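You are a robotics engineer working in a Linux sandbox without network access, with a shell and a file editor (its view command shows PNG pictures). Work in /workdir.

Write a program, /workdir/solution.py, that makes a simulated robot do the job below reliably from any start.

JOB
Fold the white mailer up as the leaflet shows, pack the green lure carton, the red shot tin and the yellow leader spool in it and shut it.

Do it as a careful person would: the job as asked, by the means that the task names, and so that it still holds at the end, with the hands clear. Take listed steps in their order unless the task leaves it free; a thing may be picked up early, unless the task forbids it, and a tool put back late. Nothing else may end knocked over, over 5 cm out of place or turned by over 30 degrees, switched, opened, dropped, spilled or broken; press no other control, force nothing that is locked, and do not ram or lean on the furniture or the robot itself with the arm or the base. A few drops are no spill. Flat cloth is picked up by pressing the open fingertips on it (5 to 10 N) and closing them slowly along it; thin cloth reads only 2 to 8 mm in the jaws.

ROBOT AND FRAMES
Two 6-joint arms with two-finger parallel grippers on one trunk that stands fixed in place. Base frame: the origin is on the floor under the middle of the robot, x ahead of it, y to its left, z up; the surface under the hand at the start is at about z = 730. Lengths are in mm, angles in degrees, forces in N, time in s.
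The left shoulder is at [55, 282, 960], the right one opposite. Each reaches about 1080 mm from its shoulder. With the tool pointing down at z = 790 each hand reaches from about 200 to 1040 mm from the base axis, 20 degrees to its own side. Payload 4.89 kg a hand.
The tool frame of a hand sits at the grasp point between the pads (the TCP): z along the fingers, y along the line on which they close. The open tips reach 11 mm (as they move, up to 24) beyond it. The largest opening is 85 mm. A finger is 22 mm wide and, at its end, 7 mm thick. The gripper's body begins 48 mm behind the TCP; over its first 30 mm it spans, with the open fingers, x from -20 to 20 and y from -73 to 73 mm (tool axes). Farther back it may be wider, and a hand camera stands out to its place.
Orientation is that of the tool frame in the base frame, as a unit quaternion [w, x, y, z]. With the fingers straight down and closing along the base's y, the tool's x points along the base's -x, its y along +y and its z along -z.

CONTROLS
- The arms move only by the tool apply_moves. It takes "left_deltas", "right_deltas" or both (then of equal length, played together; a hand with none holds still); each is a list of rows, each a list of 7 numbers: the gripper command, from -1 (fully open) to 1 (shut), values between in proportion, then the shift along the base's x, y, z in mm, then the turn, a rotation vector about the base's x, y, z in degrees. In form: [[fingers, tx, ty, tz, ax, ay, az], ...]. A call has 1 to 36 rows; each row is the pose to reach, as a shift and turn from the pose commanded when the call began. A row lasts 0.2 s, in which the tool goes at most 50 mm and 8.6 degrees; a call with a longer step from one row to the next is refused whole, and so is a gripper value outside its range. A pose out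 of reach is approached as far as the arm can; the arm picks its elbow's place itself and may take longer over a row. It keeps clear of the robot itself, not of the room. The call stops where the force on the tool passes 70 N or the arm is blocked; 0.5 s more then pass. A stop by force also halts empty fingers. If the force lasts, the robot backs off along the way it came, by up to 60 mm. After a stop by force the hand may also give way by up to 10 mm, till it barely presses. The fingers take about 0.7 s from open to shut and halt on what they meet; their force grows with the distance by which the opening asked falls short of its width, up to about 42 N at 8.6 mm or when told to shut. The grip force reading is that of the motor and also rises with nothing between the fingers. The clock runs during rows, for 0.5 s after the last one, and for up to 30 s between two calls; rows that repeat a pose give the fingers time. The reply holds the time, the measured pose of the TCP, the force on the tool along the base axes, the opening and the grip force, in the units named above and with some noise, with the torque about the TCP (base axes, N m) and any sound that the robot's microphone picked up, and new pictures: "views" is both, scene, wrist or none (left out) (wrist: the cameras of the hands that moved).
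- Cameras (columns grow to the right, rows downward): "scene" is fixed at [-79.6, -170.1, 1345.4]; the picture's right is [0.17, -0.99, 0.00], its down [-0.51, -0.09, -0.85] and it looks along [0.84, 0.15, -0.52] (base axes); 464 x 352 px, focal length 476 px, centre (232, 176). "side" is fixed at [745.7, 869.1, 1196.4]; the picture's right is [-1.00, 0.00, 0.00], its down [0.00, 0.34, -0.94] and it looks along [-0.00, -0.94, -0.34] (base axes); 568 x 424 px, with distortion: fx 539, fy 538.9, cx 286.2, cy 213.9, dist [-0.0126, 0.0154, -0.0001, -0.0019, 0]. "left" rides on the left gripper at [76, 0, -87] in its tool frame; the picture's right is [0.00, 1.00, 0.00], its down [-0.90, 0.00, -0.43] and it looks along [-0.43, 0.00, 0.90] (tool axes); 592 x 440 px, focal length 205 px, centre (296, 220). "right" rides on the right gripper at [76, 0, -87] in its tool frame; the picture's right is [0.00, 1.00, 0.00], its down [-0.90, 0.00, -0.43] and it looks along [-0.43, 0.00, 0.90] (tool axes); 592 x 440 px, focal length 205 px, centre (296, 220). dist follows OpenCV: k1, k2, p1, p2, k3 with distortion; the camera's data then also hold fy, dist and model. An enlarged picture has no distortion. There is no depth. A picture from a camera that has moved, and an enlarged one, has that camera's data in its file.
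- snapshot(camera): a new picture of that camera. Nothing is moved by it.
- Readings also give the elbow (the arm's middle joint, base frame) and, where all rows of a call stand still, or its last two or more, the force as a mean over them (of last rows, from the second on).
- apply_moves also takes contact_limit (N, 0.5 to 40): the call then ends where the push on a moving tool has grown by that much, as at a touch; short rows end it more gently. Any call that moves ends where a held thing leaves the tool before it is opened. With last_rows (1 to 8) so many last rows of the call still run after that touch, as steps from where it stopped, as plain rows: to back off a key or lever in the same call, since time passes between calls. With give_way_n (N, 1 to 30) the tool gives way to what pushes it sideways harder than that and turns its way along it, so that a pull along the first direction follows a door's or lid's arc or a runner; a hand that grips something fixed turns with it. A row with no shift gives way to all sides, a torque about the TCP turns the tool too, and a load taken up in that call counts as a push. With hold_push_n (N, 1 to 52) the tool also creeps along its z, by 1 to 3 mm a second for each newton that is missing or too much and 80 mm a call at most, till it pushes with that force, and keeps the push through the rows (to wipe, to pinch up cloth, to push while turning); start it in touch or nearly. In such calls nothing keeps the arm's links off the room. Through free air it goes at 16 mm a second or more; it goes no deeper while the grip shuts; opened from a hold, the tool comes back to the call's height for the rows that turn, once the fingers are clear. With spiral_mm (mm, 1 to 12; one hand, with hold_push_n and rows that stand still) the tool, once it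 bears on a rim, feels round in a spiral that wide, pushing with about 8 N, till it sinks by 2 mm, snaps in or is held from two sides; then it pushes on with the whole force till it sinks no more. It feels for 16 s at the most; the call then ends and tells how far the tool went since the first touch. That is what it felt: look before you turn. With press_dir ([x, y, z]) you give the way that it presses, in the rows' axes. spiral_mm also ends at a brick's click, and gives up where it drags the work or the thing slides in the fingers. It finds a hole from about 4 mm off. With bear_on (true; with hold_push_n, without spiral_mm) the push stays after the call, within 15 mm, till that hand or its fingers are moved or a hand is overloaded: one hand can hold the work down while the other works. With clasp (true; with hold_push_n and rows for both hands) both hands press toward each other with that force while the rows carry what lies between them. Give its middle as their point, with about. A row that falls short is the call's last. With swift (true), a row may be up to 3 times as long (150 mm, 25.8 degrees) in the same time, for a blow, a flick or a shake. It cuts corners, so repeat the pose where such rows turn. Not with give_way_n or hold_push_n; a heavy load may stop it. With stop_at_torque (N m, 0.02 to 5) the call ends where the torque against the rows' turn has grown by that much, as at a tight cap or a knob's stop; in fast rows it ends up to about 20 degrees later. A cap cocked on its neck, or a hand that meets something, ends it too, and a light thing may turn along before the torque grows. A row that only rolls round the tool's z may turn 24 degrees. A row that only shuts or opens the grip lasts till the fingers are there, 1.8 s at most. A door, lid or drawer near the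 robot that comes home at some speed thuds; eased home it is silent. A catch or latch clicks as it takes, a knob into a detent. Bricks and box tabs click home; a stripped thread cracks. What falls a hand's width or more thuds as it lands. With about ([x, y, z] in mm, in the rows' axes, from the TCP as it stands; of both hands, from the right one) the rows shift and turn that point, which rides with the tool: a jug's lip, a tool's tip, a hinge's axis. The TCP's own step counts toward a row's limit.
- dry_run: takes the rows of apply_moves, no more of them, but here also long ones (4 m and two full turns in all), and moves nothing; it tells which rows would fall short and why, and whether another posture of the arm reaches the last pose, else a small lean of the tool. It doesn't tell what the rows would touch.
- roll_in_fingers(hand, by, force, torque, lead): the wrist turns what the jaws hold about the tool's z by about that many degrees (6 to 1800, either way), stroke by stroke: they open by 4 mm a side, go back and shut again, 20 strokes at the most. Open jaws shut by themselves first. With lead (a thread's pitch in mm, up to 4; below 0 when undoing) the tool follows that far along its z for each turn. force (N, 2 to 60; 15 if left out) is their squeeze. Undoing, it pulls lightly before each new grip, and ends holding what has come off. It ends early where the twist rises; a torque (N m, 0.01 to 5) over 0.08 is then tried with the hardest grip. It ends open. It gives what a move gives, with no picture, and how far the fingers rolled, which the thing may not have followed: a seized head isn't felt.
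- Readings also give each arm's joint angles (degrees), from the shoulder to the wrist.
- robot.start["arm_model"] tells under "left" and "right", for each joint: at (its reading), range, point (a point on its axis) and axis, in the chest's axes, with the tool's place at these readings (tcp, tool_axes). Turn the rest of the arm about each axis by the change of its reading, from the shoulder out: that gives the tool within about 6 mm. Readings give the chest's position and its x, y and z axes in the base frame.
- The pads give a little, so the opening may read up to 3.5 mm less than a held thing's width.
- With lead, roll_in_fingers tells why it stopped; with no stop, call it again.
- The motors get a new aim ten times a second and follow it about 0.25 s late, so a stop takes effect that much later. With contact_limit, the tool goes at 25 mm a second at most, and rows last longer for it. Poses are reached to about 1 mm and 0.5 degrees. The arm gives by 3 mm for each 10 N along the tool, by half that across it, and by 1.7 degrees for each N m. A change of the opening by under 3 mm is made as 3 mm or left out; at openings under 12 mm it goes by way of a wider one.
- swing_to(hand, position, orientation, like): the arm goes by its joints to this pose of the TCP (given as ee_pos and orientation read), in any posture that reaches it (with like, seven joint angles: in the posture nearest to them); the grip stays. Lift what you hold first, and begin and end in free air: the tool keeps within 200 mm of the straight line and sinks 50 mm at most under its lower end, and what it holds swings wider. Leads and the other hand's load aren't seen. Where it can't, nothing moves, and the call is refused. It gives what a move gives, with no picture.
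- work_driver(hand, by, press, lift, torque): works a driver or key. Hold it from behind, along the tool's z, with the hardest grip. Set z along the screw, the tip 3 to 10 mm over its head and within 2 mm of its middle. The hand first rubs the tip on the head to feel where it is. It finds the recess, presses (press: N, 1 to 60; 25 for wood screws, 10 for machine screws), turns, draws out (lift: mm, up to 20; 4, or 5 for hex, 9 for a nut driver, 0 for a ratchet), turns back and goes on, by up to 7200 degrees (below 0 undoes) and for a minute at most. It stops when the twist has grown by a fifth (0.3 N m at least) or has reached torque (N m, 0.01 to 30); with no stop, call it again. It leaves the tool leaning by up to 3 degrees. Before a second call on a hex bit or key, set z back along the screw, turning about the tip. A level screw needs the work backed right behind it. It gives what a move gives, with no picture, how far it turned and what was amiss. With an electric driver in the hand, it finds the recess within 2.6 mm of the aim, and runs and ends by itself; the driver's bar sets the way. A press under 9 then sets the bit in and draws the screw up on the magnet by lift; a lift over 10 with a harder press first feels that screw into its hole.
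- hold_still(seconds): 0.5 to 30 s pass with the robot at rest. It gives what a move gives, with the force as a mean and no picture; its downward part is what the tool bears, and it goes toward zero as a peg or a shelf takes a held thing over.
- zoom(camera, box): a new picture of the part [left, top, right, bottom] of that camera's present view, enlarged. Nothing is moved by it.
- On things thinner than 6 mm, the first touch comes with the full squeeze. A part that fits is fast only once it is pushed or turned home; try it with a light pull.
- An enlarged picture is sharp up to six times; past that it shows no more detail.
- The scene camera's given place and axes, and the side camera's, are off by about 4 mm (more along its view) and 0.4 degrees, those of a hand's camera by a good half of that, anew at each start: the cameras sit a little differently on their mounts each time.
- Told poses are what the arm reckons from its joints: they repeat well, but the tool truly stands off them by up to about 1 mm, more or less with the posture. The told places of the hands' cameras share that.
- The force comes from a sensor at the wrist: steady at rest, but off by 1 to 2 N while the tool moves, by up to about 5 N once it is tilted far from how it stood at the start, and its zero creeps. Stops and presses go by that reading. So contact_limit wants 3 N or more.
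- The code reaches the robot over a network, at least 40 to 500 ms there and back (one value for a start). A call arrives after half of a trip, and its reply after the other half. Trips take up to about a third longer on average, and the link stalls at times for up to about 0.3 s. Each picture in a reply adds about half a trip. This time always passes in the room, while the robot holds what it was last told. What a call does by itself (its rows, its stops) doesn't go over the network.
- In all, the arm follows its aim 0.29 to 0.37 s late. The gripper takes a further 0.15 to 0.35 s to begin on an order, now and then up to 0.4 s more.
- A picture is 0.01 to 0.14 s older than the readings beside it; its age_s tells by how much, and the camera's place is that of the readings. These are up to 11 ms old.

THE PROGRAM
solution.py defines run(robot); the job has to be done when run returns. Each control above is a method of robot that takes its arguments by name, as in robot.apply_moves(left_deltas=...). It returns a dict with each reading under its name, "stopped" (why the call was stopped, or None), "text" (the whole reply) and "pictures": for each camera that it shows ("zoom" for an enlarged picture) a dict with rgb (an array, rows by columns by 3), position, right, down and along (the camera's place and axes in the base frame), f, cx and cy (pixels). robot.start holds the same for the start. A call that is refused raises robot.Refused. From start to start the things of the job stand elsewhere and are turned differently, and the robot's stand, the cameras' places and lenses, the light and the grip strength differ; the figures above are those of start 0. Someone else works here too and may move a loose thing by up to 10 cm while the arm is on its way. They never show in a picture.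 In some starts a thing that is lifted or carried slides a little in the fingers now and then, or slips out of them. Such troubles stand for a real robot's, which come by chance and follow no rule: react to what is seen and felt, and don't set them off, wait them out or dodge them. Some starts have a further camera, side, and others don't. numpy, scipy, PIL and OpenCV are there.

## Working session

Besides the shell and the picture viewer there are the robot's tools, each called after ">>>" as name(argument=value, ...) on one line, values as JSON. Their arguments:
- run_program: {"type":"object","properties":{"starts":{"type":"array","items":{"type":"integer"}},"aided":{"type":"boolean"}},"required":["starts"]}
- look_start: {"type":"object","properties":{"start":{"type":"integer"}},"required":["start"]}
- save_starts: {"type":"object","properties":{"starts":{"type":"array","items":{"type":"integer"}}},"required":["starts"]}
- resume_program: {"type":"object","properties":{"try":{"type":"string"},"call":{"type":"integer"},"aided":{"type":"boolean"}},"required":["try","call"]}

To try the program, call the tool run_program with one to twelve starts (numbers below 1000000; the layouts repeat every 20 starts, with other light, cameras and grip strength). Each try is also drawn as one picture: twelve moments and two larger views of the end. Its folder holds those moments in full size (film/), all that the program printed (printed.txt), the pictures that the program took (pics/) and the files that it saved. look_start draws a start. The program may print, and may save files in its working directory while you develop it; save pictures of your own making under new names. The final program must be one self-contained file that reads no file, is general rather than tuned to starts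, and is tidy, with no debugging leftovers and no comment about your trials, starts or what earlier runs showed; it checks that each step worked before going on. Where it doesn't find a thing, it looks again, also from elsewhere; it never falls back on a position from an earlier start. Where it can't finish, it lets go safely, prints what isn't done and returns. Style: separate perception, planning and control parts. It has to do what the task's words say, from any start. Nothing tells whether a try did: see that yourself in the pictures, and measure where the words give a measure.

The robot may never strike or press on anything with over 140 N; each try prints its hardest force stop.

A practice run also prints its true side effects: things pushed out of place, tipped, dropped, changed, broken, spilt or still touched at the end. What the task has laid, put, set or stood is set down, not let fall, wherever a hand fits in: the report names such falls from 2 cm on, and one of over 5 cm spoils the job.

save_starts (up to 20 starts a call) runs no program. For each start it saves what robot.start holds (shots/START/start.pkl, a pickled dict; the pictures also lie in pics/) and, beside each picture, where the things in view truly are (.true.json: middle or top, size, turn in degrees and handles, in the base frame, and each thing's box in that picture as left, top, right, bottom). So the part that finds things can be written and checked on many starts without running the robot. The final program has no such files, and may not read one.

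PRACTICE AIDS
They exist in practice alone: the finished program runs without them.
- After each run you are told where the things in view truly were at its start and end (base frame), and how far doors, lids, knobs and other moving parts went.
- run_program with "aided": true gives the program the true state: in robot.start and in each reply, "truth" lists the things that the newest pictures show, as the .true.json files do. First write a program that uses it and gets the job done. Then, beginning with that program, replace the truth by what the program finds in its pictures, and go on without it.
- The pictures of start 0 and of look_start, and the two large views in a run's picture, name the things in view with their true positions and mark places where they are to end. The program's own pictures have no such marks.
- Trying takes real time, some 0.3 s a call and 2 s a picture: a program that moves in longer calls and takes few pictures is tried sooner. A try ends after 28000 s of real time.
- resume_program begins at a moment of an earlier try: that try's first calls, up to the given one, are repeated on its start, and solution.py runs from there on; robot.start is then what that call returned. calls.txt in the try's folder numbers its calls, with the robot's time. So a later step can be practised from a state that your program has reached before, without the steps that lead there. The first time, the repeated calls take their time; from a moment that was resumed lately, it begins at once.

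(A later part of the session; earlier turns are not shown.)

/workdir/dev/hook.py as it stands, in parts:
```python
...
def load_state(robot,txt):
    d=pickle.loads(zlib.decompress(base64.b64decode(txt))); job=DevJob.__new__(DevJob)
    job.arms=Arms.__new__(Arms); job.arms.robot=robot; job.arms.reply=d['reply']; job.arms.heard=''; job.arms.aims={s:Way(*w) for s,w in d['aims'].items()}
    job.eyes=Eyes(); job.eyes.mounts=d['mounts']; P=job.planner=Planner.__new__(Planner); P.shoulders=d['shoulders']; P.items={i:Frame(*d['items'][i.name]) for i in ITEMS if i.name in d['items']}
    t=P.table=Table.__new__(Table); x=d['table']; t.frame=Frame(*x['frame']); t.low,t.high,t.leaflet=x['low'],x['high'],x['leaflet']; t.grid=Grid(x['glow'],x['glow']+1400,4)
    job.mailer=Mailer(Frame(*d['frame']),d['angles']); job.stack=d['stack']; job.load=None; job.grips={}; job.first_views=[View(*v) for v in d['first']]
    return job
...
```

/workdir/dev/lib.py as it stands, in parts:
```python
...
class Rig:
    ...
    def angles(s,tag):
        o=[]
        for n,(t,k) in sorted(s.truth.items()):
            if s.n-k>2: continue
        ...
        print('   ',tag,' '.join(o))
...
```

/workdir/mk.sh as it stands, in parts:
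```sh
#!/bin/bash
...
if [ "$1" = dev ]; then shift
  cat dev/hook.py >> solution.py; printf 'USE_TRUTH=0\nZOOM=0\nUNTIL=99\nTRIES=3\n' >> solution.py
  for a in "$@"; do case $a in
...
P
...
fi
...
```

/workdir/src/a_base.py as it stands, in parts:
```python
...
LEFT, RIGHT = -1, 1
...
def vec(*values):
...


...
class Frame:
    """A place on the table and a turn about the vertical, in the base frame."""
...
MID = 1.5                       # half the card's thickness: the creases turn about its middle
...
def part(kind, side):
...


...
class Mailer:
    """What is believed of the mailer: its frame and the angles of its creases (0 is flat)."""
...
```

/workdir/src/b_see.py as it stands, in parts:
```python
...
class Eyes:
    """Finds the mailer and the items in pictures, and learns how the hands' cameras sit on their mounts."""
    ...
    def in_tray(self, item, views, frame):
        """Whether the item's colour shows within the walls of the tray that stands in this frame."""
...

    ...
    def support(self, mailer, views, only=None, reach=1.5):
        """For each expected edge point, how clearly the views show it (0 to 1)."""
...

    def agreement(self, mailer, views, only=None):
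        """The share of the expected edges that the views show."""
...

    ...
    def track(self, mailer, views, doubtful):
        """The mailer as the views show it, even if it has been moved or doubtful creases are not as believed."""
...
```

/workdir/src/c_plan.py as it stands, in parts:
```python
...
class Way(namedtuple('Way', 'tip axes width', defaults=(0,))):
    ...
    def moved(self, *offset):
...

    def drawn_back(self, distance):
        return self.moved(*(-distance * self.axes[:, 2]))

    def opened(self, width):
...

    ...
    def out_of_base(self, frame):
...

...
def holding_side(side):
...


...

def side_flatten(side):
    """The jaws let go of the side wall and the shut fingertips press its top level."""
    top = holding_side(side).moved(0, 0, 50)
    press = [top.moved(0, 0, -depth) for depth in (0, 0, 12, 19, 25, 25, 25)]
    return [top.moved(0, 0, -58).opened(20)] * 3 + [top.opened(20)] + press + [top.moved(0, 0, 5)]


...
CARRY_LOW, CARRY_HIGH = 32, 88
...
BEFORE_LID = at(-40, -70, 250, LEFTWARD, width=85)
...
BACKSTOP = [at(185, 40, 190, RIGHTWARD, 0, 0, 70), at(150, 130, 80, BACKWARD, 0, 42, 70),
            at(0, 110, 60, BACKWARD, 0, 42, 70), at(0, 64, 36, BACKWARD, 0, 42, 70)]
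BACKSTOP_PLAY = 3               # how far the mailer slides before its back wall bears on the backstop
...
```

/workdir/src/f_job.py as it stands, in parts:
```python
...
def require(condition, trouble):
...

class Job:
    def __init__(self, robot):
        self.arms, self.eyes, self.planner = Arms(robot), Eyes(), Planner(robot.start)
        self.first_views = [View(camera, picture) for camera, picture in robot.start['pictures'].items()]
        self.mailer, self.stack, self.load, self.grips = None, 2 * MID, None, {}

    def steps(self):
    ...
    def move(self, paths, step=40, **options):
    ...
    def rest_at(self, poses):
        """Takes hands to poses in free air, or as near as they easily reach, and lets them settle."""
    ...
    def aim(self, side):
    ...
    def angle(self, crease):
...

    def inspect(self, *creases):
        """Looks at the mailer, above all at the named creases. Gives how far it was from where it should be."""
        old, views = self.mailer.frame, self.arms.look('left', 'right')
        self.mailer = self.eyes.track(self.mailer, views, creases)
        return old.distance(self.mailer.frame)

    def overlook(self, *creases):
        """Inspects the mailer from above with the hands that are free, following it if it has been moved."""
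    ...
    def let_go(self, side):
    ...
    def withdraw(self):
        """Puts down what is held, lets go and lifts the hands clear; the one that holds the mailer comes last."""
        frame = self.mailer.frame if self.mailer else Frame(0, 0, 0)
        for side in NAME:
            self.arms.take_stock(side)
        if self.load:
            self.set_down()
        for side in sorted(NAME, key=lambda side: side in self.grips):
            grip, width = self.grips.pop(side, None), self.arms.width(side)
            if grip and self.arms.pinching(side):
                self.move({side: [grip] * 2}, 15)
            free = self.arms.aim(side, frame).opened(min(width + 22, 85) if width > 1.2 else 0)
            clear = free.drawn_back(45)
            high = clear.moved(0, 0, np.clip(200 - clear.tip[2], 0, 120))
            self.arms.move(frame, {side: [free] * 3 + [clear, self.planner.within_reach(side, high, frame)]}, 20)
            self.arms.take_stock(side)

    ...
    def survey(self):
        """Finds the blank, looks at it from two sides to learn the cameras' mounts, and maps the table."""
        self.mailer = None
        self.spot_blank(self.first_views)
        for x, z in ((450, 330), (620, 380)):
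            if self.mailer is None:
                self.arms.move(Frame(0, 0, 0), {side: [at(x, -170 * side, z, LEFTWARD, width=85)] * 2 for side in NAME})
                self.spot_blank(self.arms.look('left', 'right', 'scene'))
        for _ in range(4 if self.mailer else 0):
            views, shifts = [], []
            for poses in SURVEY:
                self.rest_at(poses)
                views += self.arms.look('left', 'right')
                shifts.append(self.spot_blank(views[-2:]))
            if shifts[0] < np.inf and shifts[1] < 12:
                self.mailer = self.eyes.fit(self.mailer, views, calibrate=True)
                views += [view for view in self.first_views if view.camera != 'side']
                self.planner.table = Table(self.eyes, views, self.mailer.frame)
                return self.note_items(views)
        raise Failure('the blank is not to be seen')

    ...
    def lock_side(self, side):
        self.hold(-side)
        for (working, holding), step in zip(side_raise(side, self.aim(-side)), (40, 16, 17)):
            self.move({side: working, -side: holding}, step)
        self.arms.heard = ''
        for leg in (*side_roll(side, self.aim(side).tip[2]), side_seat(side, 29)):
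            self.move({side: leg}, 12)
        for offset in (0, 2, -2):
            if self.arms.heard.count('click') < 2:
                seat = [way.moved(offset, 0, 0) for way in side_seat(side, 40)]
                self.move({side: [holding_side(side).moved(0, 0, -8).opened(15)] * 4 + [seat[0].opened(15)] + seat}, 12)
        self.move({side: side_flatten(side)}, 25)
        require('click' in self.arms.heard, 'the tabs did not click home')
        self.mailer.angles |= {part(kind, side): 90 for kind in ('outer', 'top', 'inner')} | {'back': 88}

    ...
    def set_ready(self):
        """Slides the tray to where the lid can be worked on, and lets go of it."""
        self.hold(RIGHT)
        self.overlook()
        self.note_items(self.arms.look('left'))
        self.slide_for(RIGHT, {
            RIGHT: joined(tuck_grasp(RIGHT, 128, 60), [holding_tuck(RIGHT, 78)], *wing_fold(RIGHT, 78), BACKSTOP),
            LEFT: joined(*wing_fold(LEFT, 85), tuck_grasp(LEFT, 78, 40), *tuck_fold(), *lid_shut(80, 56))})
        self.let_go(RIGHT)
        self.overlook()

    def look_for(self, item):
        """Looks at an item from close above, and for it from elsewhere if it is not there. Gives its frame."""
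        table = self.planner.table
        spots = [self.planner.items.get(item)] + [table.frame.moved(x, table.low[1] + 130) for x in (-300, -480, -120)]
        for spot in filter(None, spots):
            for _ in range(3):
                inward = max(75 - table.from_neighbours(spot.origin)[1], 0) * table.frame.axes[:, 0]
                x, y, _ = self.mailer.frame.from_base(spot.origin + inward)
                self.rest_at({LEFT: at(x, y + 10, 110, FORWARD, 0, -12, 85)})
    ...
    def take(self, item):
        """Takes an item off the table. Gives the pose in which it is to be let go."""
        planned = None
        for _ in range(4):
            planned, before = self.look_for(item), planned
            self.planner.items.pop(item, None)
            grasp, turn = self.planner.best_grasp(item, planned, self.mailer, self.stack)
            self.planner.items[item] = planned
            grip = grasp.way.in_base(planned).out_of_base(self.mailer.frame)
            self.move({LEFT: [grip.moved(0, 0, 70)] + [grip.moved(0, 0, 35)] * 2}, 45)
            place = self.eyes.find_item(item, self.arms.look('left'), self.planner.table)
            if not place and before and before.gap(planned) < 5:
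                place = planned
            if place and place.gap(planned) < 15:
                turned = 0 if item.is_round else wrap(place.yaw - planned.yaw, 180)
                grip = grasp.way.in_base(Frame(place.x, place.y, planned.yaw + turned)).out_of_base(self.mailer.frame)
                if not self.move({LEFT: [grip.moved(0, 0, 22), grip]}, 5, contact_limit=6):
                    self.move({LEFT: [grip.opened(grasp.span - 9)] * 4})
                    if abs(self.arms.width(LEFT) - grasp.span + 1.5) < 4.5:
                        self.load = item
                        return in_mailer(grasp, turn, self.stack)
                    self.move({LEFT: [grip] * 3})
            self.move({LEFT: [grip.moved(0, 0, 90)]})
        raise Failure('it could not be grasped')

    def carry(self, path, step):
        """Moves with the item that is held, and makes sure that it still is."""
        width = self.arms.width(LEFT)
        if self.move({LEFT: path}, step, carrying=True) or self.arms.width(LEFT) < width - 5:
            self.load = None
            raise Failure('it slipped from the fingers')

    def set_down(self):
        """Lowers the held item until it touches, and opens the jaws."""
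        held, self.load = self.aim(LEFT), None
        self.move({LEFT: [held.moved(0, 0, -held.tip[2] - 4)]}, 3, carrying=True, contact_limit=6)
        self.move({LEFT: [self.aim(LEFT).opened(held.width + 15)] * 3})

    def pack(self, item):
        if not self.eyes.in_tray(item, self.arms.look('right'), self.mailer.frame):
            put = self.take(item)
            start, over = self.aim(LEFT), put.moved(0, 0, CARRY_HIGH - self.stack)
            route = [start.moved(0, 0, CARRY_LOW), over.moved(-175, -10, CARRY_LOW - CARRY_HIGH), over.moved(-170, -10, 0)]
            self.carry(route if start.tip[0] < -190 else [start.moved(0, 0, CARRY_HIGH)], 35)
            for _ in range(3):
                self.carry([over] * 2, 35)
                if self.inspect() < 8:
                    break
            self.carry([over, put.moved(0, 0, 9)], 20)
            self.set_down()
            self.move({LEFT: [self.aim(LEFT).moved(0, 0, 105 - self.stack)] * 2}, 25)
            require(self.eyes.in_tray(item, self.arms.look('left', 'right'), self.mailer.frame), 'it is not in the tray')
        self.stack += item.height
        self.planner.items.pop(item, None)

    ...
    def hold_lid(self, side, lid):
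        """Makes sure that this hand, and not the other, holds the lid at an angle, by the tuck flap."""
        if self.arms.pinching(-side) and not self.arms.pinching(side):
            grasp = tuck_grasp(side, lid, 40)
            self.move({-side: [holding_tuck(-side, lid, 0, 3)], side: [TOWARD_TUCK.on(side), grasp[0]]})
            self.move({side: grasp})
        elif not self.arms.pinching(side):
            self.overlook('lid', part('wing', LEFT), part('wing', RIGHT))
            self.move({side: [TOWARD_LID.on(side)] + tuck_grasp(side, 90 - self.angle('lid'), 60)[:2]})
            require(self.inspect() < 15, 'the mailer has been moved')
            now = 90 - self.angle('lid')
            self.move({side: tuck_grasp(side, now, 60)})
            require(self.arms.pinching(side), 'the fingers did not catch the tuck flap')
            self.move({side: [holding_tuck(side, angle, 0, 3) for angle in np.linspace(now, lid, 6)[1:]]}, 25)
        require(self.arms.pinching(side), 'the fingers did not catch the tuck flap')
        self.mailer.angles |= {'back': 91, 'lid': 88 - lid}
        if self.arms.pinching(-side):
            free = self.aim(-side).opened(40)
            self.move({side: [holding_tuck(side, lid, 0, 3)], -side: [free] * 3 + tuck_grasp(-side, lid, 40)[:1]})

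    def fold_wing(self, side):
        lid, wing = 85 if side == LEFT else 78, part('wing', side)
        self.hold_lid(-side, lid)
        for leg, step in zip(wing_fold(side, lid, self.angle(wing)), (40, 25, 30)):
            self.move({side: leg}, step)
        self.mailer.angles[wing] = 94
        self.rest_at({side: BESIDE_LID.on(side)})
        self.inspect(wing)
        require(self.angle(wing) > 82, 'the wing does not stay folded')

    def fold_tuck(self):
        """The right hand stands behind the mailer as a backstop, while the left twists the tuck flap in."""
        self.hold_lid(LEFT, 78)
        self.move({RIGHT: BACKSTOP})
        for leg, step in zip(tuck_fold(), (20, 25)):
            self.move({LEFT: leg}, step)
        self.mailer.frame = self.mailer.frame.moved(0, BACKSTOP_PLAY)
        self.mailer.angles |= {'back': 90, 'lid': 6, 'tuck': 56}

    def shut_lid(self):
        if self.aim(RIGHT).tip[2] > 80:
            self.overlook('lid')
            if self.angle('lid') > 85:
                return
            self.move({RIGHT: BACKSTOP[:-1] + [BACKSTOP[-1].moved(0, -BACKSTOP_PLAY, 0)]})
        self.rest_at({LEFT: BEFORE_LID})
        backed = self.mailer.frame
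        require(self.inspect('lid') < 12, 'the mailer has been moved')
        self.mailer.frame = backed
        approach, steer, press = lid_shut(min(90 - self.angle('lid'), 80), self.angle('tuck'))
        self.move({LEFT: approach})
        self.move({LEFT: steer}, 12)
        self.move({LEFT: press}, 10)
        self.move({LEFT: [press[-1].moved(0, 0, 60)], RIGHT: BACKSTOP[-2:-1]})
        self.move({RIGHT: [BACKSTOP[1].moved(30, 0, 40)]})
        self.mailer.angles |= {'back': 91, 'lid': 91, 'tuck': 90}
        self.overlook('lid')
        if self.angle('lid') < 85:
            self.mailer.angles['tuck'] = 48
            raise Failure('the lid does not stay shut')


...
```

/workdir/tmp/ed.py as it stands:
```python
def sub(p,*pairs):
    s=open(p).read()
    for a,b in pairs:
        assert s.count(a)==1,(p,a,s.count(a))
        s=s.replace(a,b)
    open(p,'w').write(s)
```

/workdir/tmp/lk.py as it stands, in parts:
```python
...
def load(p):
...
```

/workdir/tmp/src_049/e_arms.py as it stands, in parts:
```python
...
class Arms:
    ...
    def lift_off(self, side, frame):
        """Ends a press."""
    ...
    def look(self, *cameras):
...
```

>>> resume_program(try="050_start27", call=82, aided=true)

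```text
start 27: the program ran to its end; ended at 271 s after 38 calls; force stops 0; side effects: order box right side is still touched; order box right inner is still touched; picture: runs/053_start27/film.png
truly, at the start (base frame, mm): white mailer middle [621.0, -210.0, 731.0], turned -138.0 degrees; green lure carton middle [818.0, 62.0, 738.0], turned 112.0 degrees; white mailer inside top [624.0, -213.0, 733.0], turned -138.0 degrees; red shot tin middle [917.0, 183.0, 738.0], turned 143.0 degrees; yellow leader spool middle [691.0, 45.0, 738.0], turned 57.0 degrees; white mailer right wall top middle [503.0, -318.0, 731.0], turned to -0.0 degrees (shut 90.0, open 0.0); white mailer right outer wall middle [529.0, -294.0, 731.0], turned to -0.0 degrees (shut 90.0, open 0.0); white mailer right inner wall middle [477.0, -340.0, 731.0], turned to 0.0 degrees (shut 90.0, open 0.0); white mailer right back ear middle [594.0, -352.0, 731.0], turned to 0.0 degrees (shut 90.0, open 0.0); white mailer right front ear middle [478.0, -223.0, 731.0], turned to -0.0 degrees (shut 90.0, open 0.0); white mailer right lid wing middle [660.0, -411.0, 731.0], turned to 0.0 degrees (shut 90.0, open 0.0); white mailer back wall middle [680.0, -276.0, 731.0], turned to -0.0 degrees (shut 90.0, open 0.0); white mailer front wall middle [563.0, -145.0, 731.0], turned to 0.0 degrees (shut 90.0, open 0.0); white mailer lid middle [738.0, -340.0, 731.0], turned to -0.0 degrees (shut 90.0, open 0.0); white mailer left back ear middle [765.0, -198.0, 731.0], turned to 0.0 degrees (shut 90.0, open 0.0); white mailer left outer wall middle [714.0, -127.0, 731.0], turned to -0.0 degrees (shut 90.0, open 0.0)
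truly, at the end (base frame, mm): white mailer middle [555.0, -183.0, 732.0], turned -142.0 degrees; green lure carton middle [818.0, 62.0, 738.0], turned 112.0 degrees; white mailer inside top [557.0, -187.0, 733.0], turned -142.0 degrees; red shot tin middle [917.0, 183.0, 738.0], turned 143.0 degrees; yellow leader spool middle [691.0, 45.0, 738.0], turned 57.0 degrees; white mailer right wall top middle [484.0, -239.0, 795.0], turned to 93.0 degrees (shut 90.0, open 0.0); white mailer right outer wall middle [481.0, -241.0, 763.0], turned to 89.8 degrees (shut 90.0, open 0.0); white mailer right inner wall middle [486.0, -237.0, 763.0], turned to 87.4 degrees (shut 90.0, open 0.0); white mailer right back ear middle [504.0, -264.0, 762.0], turned to 89.5 degrees (shut 90.0, open 0.0); white mailer right front ear middle [464.0, -214.0, 762.0], turned to 89.5 degrees (shut 90.0, open 0.0); white mailer left wall top middle [626.0, -128.0, 794.0], turned to 93.7 degrees (shut 90.0, open 0.0); white mailer left front ear middle [606.0, -103.0, 762.0], turned to 89.5 degrees (shut 90.0, open 0.0); white mailer left inner wall middle [623.0, -130.0, 763.0], turned to 85.6 degrees (shut 90.0, open 0.0); white mailer left outer wall middle [628.0, -126.0, 763.0], turned to 89.6 degrees (shut 90.0, open 0.0); white mailer left back ear middle [645.0, -153.0, 762.0], turned to 89.5 degrees (shut 90.0, open 0.0); white mailer right lid wing middle [529.0, -321.0, 838.0], turned to 1.0 degrees (shut 90.0, open 0.0)
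truly, parts that move: white mailer right wall top turns from 90 (shut) to 0 (open) degrees: -0 at the start, -0 to 98.5 on the way, 93 at the end; white mailer right outer wall turns from 90 (shut) to 0 (open) degrees: -0 at the start, -0 to 90.5 on the way, 89.8 at the end; white mailer right inner wall turns from 90 (shut) to 0 (open) degrees: 0 at the start, 0 to 103.1 on the way, 87.4 at the end; white mailer right back ear turns from 90 (shut) to 0 (open) degrees: 0 at the start, -74.3 to 92.7 on the way, 89.5 at the end; white mailer right front ear turns from 90 (shut) to 0 (open) degrees: -0 at the start, -0 to 92.5 on the way, 89.5 at the end; white mailer right lid wing turns from 90 (shut) to 0 (open) degrees: 0 at the start, 0 to 1.2 on the way, 1 at the end; white mailer back wall turns from 90 (shut) to 0 (open) degrees: -0 at the start, -0.1 to 161.9 on the way, 88.6 at the end; white mailer front wall turns from 90 (shut) to 0 (open) degrees: 0 at the start, 0 to 91.1 on the way, 89.6 at the end
start @84 [ 1.4 -0.5  0. ] LI98.6 LO89.7 LT81.8 LBE89.5 LFE89.5 | [-88.5   1.   14.3] F[3.8 0.7 7.9] w9.7 | [91.8  0.3 30.4] F[-4.   0.1 -0.1] w9.7
open @87 [ 1.9 -0.9  0. ] LI97.7 LO89.6 LT81.6 LBE89.5 LFE89.5 | [-90.5  -0.3  23.1] F[-0.5  0.9 -0.1] w20.0 | [92.3  0.1 30.1] F[0.2 0.1 0.9] w9.7
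up @90 [ 1.9 -0.9  0. ] LI97.7 LO89.6 LT81.6 LBE89.5 LFE89.5 | [-90.1  -0.6  80.9] F[-0.7  1.1  0. ] w0.0 | [92.3  0.2 30.2] F[0.4 0.1 0.9] w9.7
pressed @93 [ 2.1 -0.7  0. ] LI97.4 LO89.6 LT81.9 LBE89.5 LFE89.5 | [-90.5  -0.3  66. ] F[ 1.1 -4.7 20.4] w0.0 | [92.2  0.2 30.5] F[-1.5  1.5  0.6] w9.7
off @96 [ 1.9 -0.9  0. ] LI97.4 LO89.6 LT81.9 LBE89.5 LFE89.5 | [-90.2  -0.5  85.8] F[-1.1  0.5  0.2] w0.0 | [92.2  0.1 30.2] F[-0.2  0.2  0.4] w9.7
pressed 0 0 31 @99 [ 1.8 -0.5 -0.1] LI90.3 LO89.5 LT89.1 LBE89.5 LFE89.5 | [-90.5  -0.2  65.4] F[ 1.5 -7.9 30.7] w0.0 | [92.1  0.  30.6] F[-2.2  1.2  0.7] w9.7
off @102 [ 1.9 -0.9  0. ] LI90.1 LO89.6 LT89.3 LBE89.5 LFE89.5 | [-90.    0.1  80.8] F[-0.6  1.1  0.1] w0.0 | [92.1  0.  30.3] F[-0.5  0.2  0.5] w9.7
pressed 4 0 31 @105 [ 2.1 -0.7  0. ] LI85.5 LO89.6 LT94.9 LBE89.5 LFE89.5 | [-86.   -0.2  65. ] F[ 0.9 -7.7 30.5] w0.0 | [92.1  0.  30.8] F[-2.5  1.5  0.5] w9.7
off @108 [ 1.9 -0.9  0. ] LI85.5 LO89.6 LT94.9 LBE89.5 LFE89.5 | [-85.6  -0.   80.9] F[-1.1  0.   0.4] w0.0 | [92.2  0.1 30.3] F[-0.3 -0.3  0.6] w9.7
pressed 4 30 29 @111 [ 1.9 -0.9  0. ] LI85.6 LO89.6 LT94.6 LBE89.5 LFE89.5 | [-86.5  29.4  65.4] F[ 1.5 -7.9 25.4] w0.0 | [92.  -0.1 30.8] F[-2.5  1.2  0.6] w9.7
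off @114 [ 1.9 -0.9  0. ] LI85.6 LO89.6 LT93.8 LBE89.5 LFE89.5 | [-86.3  29.8  80.7] F[-0.6  0.9  0.1] w0.0 | [92.2  0.1 30.3] F[-0.6  0.4  0.4] w9.7
pressed 4 -30 29 @117 [ 1.8 -0.5 -0.1] LI85.6 LO89.6 LT94.7 LBE89.5 LFE89.5 | [-86.2 -29.8  65.3] F[ 1.5 -7.  26.5] w0.0 | [92.1  0.1 30.7] F[-2.3  0.5  0.3] w9.7
off @120 [ 1.9 -0.9  0. ] LI85.6 LO89.6 LT93.7 LBE89.5 LFE89.5 | [-86.4 -30.   81.1] F[-0.5  0.9 -0.3] w0.0 | [92.2  0.1 30.3] F[-0.4  0.   0.2] w9.7
```

```bash
cd /workdir
python3 - <<'E'
exec(open('tmp/ed.py').read())
sub('src/c_plan.py',
('''def side_flatten(side):
    """The jaws let go of the side wall and the shut fingertips press its top level."""
    top = holding_side(side).moved(0, 0, 50)
    press = [top.moved(0, 0, -depth) for depth in (0, 0, 12, 19, 25, 25, 25)]
    return [top.moved(0, 0, -58).opened(20)] * 3 + [top.opened(20)] + press + [top.moved(0, 0, 5)]
''','''def side_top(side):
    """The jaws let go of the side wall, shut, and come down on its top."""
    above = holding_side(side).moved(0, 0, 50)
    return [above.moved(0, 0, -58).opened(20)] * 3 + [above.opened(20), above, above, above.moved(0, 0, -13)]
'''))
sub('src/f_job.py',
('''        self.move({side: side_flatten(side)}, 25)
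''','''        self.move({side: side_top(side)}, 25)
        self.arms.press(side, 28)
        self.arms.lift_off(side, self.mailer.frame)
'''),
('''        self.mailer, self.stack, self.load, self.grips = None, 2 * MID, None, {}
''','''        self.mailer = None
        self.grips = {}             # the poses in which hands hold the tray
        self.stand = None           # the frame in which the tray was left for packing
        self.stack = 2 * MID        # the height of what is packed
        self.taken_from = None      # while an item is held: the pose, in the base frame, in which it was grasped
'''),
('''    def inspect(self, *creases):
        """Looks at the mailer, above all at the named creases. Gives how far it was from where it should be."""
        old, views = self.mailer.frame, self.arms.look('left', 'right')
        self.mailer = self.eyes.track(self.mailer, views, creases)
        return old.distance(self.mailer.frame)
''','''    def inspect(self, *creases, trust=0):
        """Looks at the mailer, above all at the named creases. Gives how far it was from where it should be.

        Up to a distance of `trust` the old frame is kept, for views that tell the frame less well than the hands do.
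        """
        old, views = self.mailer.frame, self.arms.look('left', 'right')
        self.mailer = self.eyes.track(self.mailer, views, creases)
        distance = old.distance(self.mailer.frame)
        if distance < trust:
            self.mailer.frame = old
        return distance
'''),
('''        if self.load:
            self.set_down()
''','''        if self.taken_from:
            held, back = self.aim(LEFT), self.taken_from.out_of_base(frame)
            self.carry([way.moved(0, 0, CARRY_HIGH + 10 - way.tip[2]) for way in (held, back)] + [back.moved(0, 0, 9)], 25)
            self.set_down()
'''),
('''        self.let_go(RIGHT)
        self.overlook()

''','''        self.let_go(RIGHT)
        self.overlook()
        self.stand = self.mailer.frame

    def keep_ready(self, *creases):
        """Inspects the loose tray, and sets it ready again if it has been moved."""
        self.overlook(*creases)
        if self.stand.distance(self.mailer.frame) > 25:
            self.set_ready()

'''),
("                        self.load = item\n","                        self.taken_from = self.arms.aims[LEFT]\n"),
("            self.load = None\n            raise","            self.taken_from = None\n            raise"),
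("held, self.load = self.aim(LEFT), None","held, self.taken_from = self.aim(LEFT), None"),
('''        if not self.eyes.in_tray(item, self.arms.look('right'), self.mailer.frame):
''','''        self.keep_ready()
        if not self.eyes.in_tray(item, self.arms.look('left', 'right'), self.mailer.frame):
'''),
("            self.overlook('lid', part('wing', LEFT), part('wing', RIGHT))\n","            self.keep_ready('lid', part('wing', LEFT), part('wing', RIGHT))\n"),
("        self.inspect(wing)\n","        self.inspect(wing, trust=12)\n"),
('''        backed = self.mailer.frame
        require(self.inspect('lid') < 12, 'the mailer has been moved')
        self.mailer.frame = backed
''','''        require(self.inspect('lid', trust=12) < 12, 'the mailer has been moved')
'''))
sub('dev/hook.py',("job.load=None;","job.taken_from=None; job.stand=Frame(*d['frame']);"))
E
cat tmp/v6.py
```

```text
__name__='x'; exec(open('tmp/lk.py').read())
E=Eyes()
def short(n): return ''.join(w[0] for w in n.split()).upper() if ' ' in n else n[:2]
for p in sorted(glob.glob('runs/04[79]_start*/look*.pkl')):
    d=load(p); E.mounts=d['mounts']; O,T,V=d['O'],d['T'],d['V'][:2]; st=d['step']
    if O.angles.get('lid',0)>30 and 'shut' not in st: O.angles['lid']=-37; O.angles['back']=88
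    cr=tuple(c for c in d['creases'] if 'ear' in c and 'ears' in st or 'wing' in c or c=='front' or (c=='back' and 'back' in st) or (c=='lid' and ('raising the back' in st or 'shut' in st or 'wing' in st)))
    if 'wing' in st and cr==('lid',): cr+=('left wing','right wing')
    elif 'wing' in st: O.angles['back']=91; O.angles['lid']-=2
    m=E.track(O,V,cr); e=T.frame.offset(m.frame)
    ag=[E.agreement(m,V,carried_by(c)) for c in cr]
    bad=T.frame.distance(m.frame)>3.3 or any(abs(m.angles[c]-d['seen'][c])>4 for c in {*cr,*O.loose()} if c in d['seen']) or min(ag+[1])<0.5 or any(abs(m.angles[c]-O.angles.get(c,0))>12 for c in cr)
    if bad: print(p[7:-4],st[-14:],e,' '.join(f'{short(c)}{m.angles[c]:.0f}({d["seen"].get(c,np.nan):.0f})' for c in sorted({*cr,*O.loose()})),np.round(ag,2).tolist(),f'a{E.agreement(m,V):.2f}')
```

```bash
cd /workdir; cat tmp/lk.py; cat > tmp/v7.py <<'E'
__name__='x'; exec(open('tmp/lk.py').read())
E=Eyes()
for run in sorted(glob.glob('runs/049*')+glob.glob('runs/050*')):
    ps=[p for p in sorted(glob.glob(run+'/look*.pkl')) if 'shut' in pickle.load(open(p,'rb'))['step']]
    if not ps: continue
    d=load(ps[0]); E.mounts=d['mounts']; O,V=d['O'],d['V'][:2]; out=[]
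    for pr in (56,15):
        m=E.track(Mailer(O.frame,O.angles|{'tuck':pr}),V,('lid','tuck')); out.append(f"{pr}: lid{m.angles['lid']:.0f} tuck{m.angles['tuck']:.0f} a{E.agreement(m,V,['tuck']):.2f} n{len(E.support(m,V,['tuck']))}")
    print(ps[0][5:],*out)
E
python3 tmp/v7.py; python3 tmp/lk.py runs/050_start27/look174.pkl
```

```text
exec(open('tmp/ld.py').read())
def load(p):
    d=pickle.load(open(p,'rb')); d['V']=[View(c,x) for c,x in d['views']]
    d['T']=Mailer(Frame(*d['true'][0]),d['true'][1]); d['O']=Mailer(Frame(*d['old'][0]),d['old'][1]); return d
def draw(E,m,v,col=(255,0,255),im=None):
    im=np.clip(v.rgb,0,255).astype(np.uint8).copy() if im is None else im
    e=E.expected_edges(m,v)
    for p in e.pixels: cv2.circle(im,tuple(np.round(p*16).astype(int)),12,col,-1,cv2.LINE_AA,4)
    return im
if __name__=='__main__':
    ims=[]; E=Eyes()
    for p in sys.argv[1:]:
        d=load(p); E.mounts=d['mounts']
        ims+=[draw(E,d['T'],v) for v in d['V']]
    sheet(ims,3,w=592)
049_start0/look171.pkl 56: lid8 tuck52 a0.89 n52 15: lid8 tuck52 a0.89 n52
049_start15/look165.pkl 56: lid7 tuck54 a0.88 n51 15: lid7 tuck54 a0.88 n51
049_start3/look167.pkl 56: lid7 tuck55 a0.84 n61 15: lid7 tuck55 a0.84 n61
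050_start22/look176.pkl 56: lid4 tuck55 a0.92 n58 15: lid4 tuck55 a0.92 n58
050_start25/look188.pkl 56: lid5 tuck55 a0.89 n60 15: lid5 tuck55 a0.89 n60
050_start27/look174.pkl 56: lid5 tuck54 a0.91 n58 15: lid5 tuck54 a0.91 n58
050_start28/look173.pkl 56: lid5 tuck55 a0.88 n54 15: lid5 tuck55 a0.89 n55
050_start29/look172.pkl 56: lid5 tuck53 a0.90 n58 15: lid5 tuck54 a0.90 n58
050_start30/look173.pkl 56: lid5 tuck54 a0.88 n60 15: lid5 tuck54 a0.88 n60
050_start38/look200.pkl 56: lid5 tuck54 a0.82 n52 15: lid5 tuck54 a0.82 n52
```

View /workdir/tmp/o.jpg

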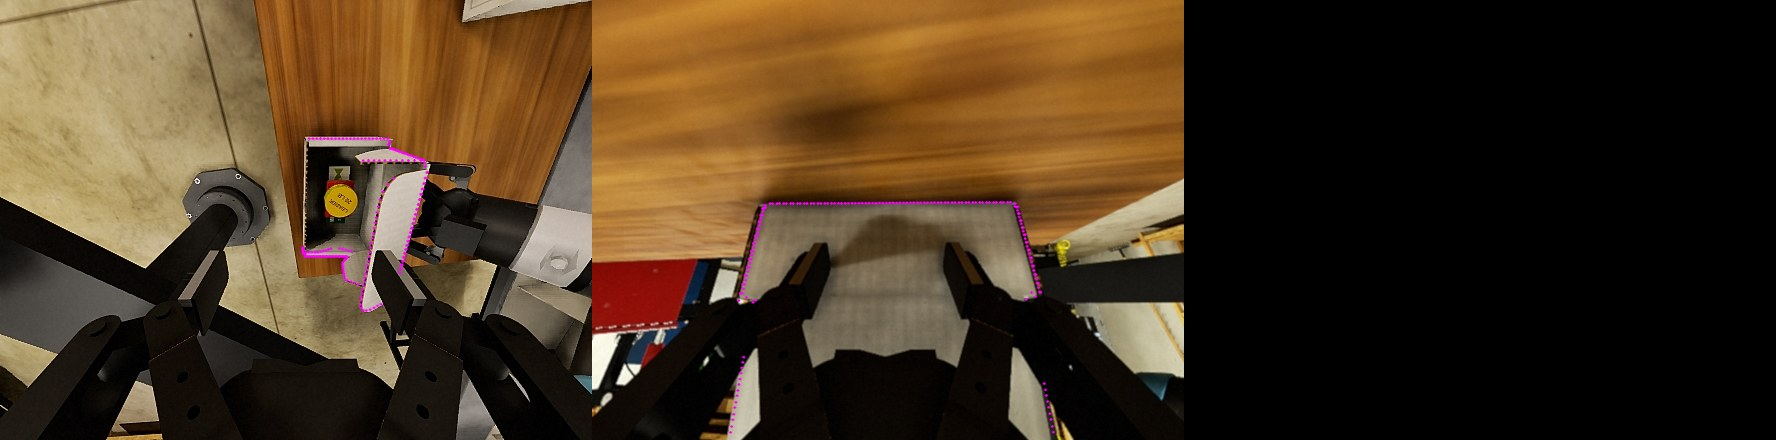

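```bash
cd /workdir; python3 - <<'E'
exec(open('tmp/ed.py').read())
sub('src/f_job.py',
('''            self.carry([way.moved(0, 0, CARRY_HIGH + 10 - way.tip[2]) for way in (held, back)] + [back.moved(0, 0, 9)], 25)
            self.set_down()
''','''            with suppress(Failure):
                self.carry([held.at_height(100), back.at_height(100), back.moved(0, 0, 9)], 25)
        if self.taken_from:
            self.set_down()
'''),
("self.move({LEFT: [held.moved(0, 0, -held.tip[2] - 4)]}","self.move({LEFT: [held.at_height(-4)]}"),
('''        self.mailer.angles |= {'back': 90, 'lid': 6, 'tuck': 56}

''','''        self.mailer.angles |= {'back': 90, 'lid': 6, 'tuck': 56}
        self.inspect_lid()
        require(self.angle('tuck') > 35, 'the tuck flap does not stay folded')

    def inspect_lid(self):
        self.rest_at({LEFT: BEFORE_LID})
        require(self.inspect('lid', 'tuck', trust=12) < 12, 'the mailer has been moved')

'''),
('''            self.overlook('lid')
            if self.angle('lid') > 85:
                return
            self.move({RIGHT: BACKSTOP[:-1] + [BACKSTOP[-1].moved(0, -BACKSTOP_PLAY, 0)]})
        self.rest_at({LEFT: BEFORE_LID})
        require(self.inspect('lid', trust=12) < 12, 'the mailer has been moved')
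''','''            self.overlook('lid')
            if self.angle('lid') > 85:
                return
            self.move({RIGHT: BACKSTOP[:-1] + [BACKSTOP[-1].moved(0, -BACKSTOP_PLAY, 0)]})
            self.inspect_lid()
'''))
sub('src/c_plan.py',('''    def drawn_back(self, distance):
''','''    def at_height(self, height):
        return self._replace(tip=vec(*self.tip[:2], height))

    def drawn_back(self, distance):
'''))
E
./mk.sh dev TRIES=3
```

```text
(no output)
```

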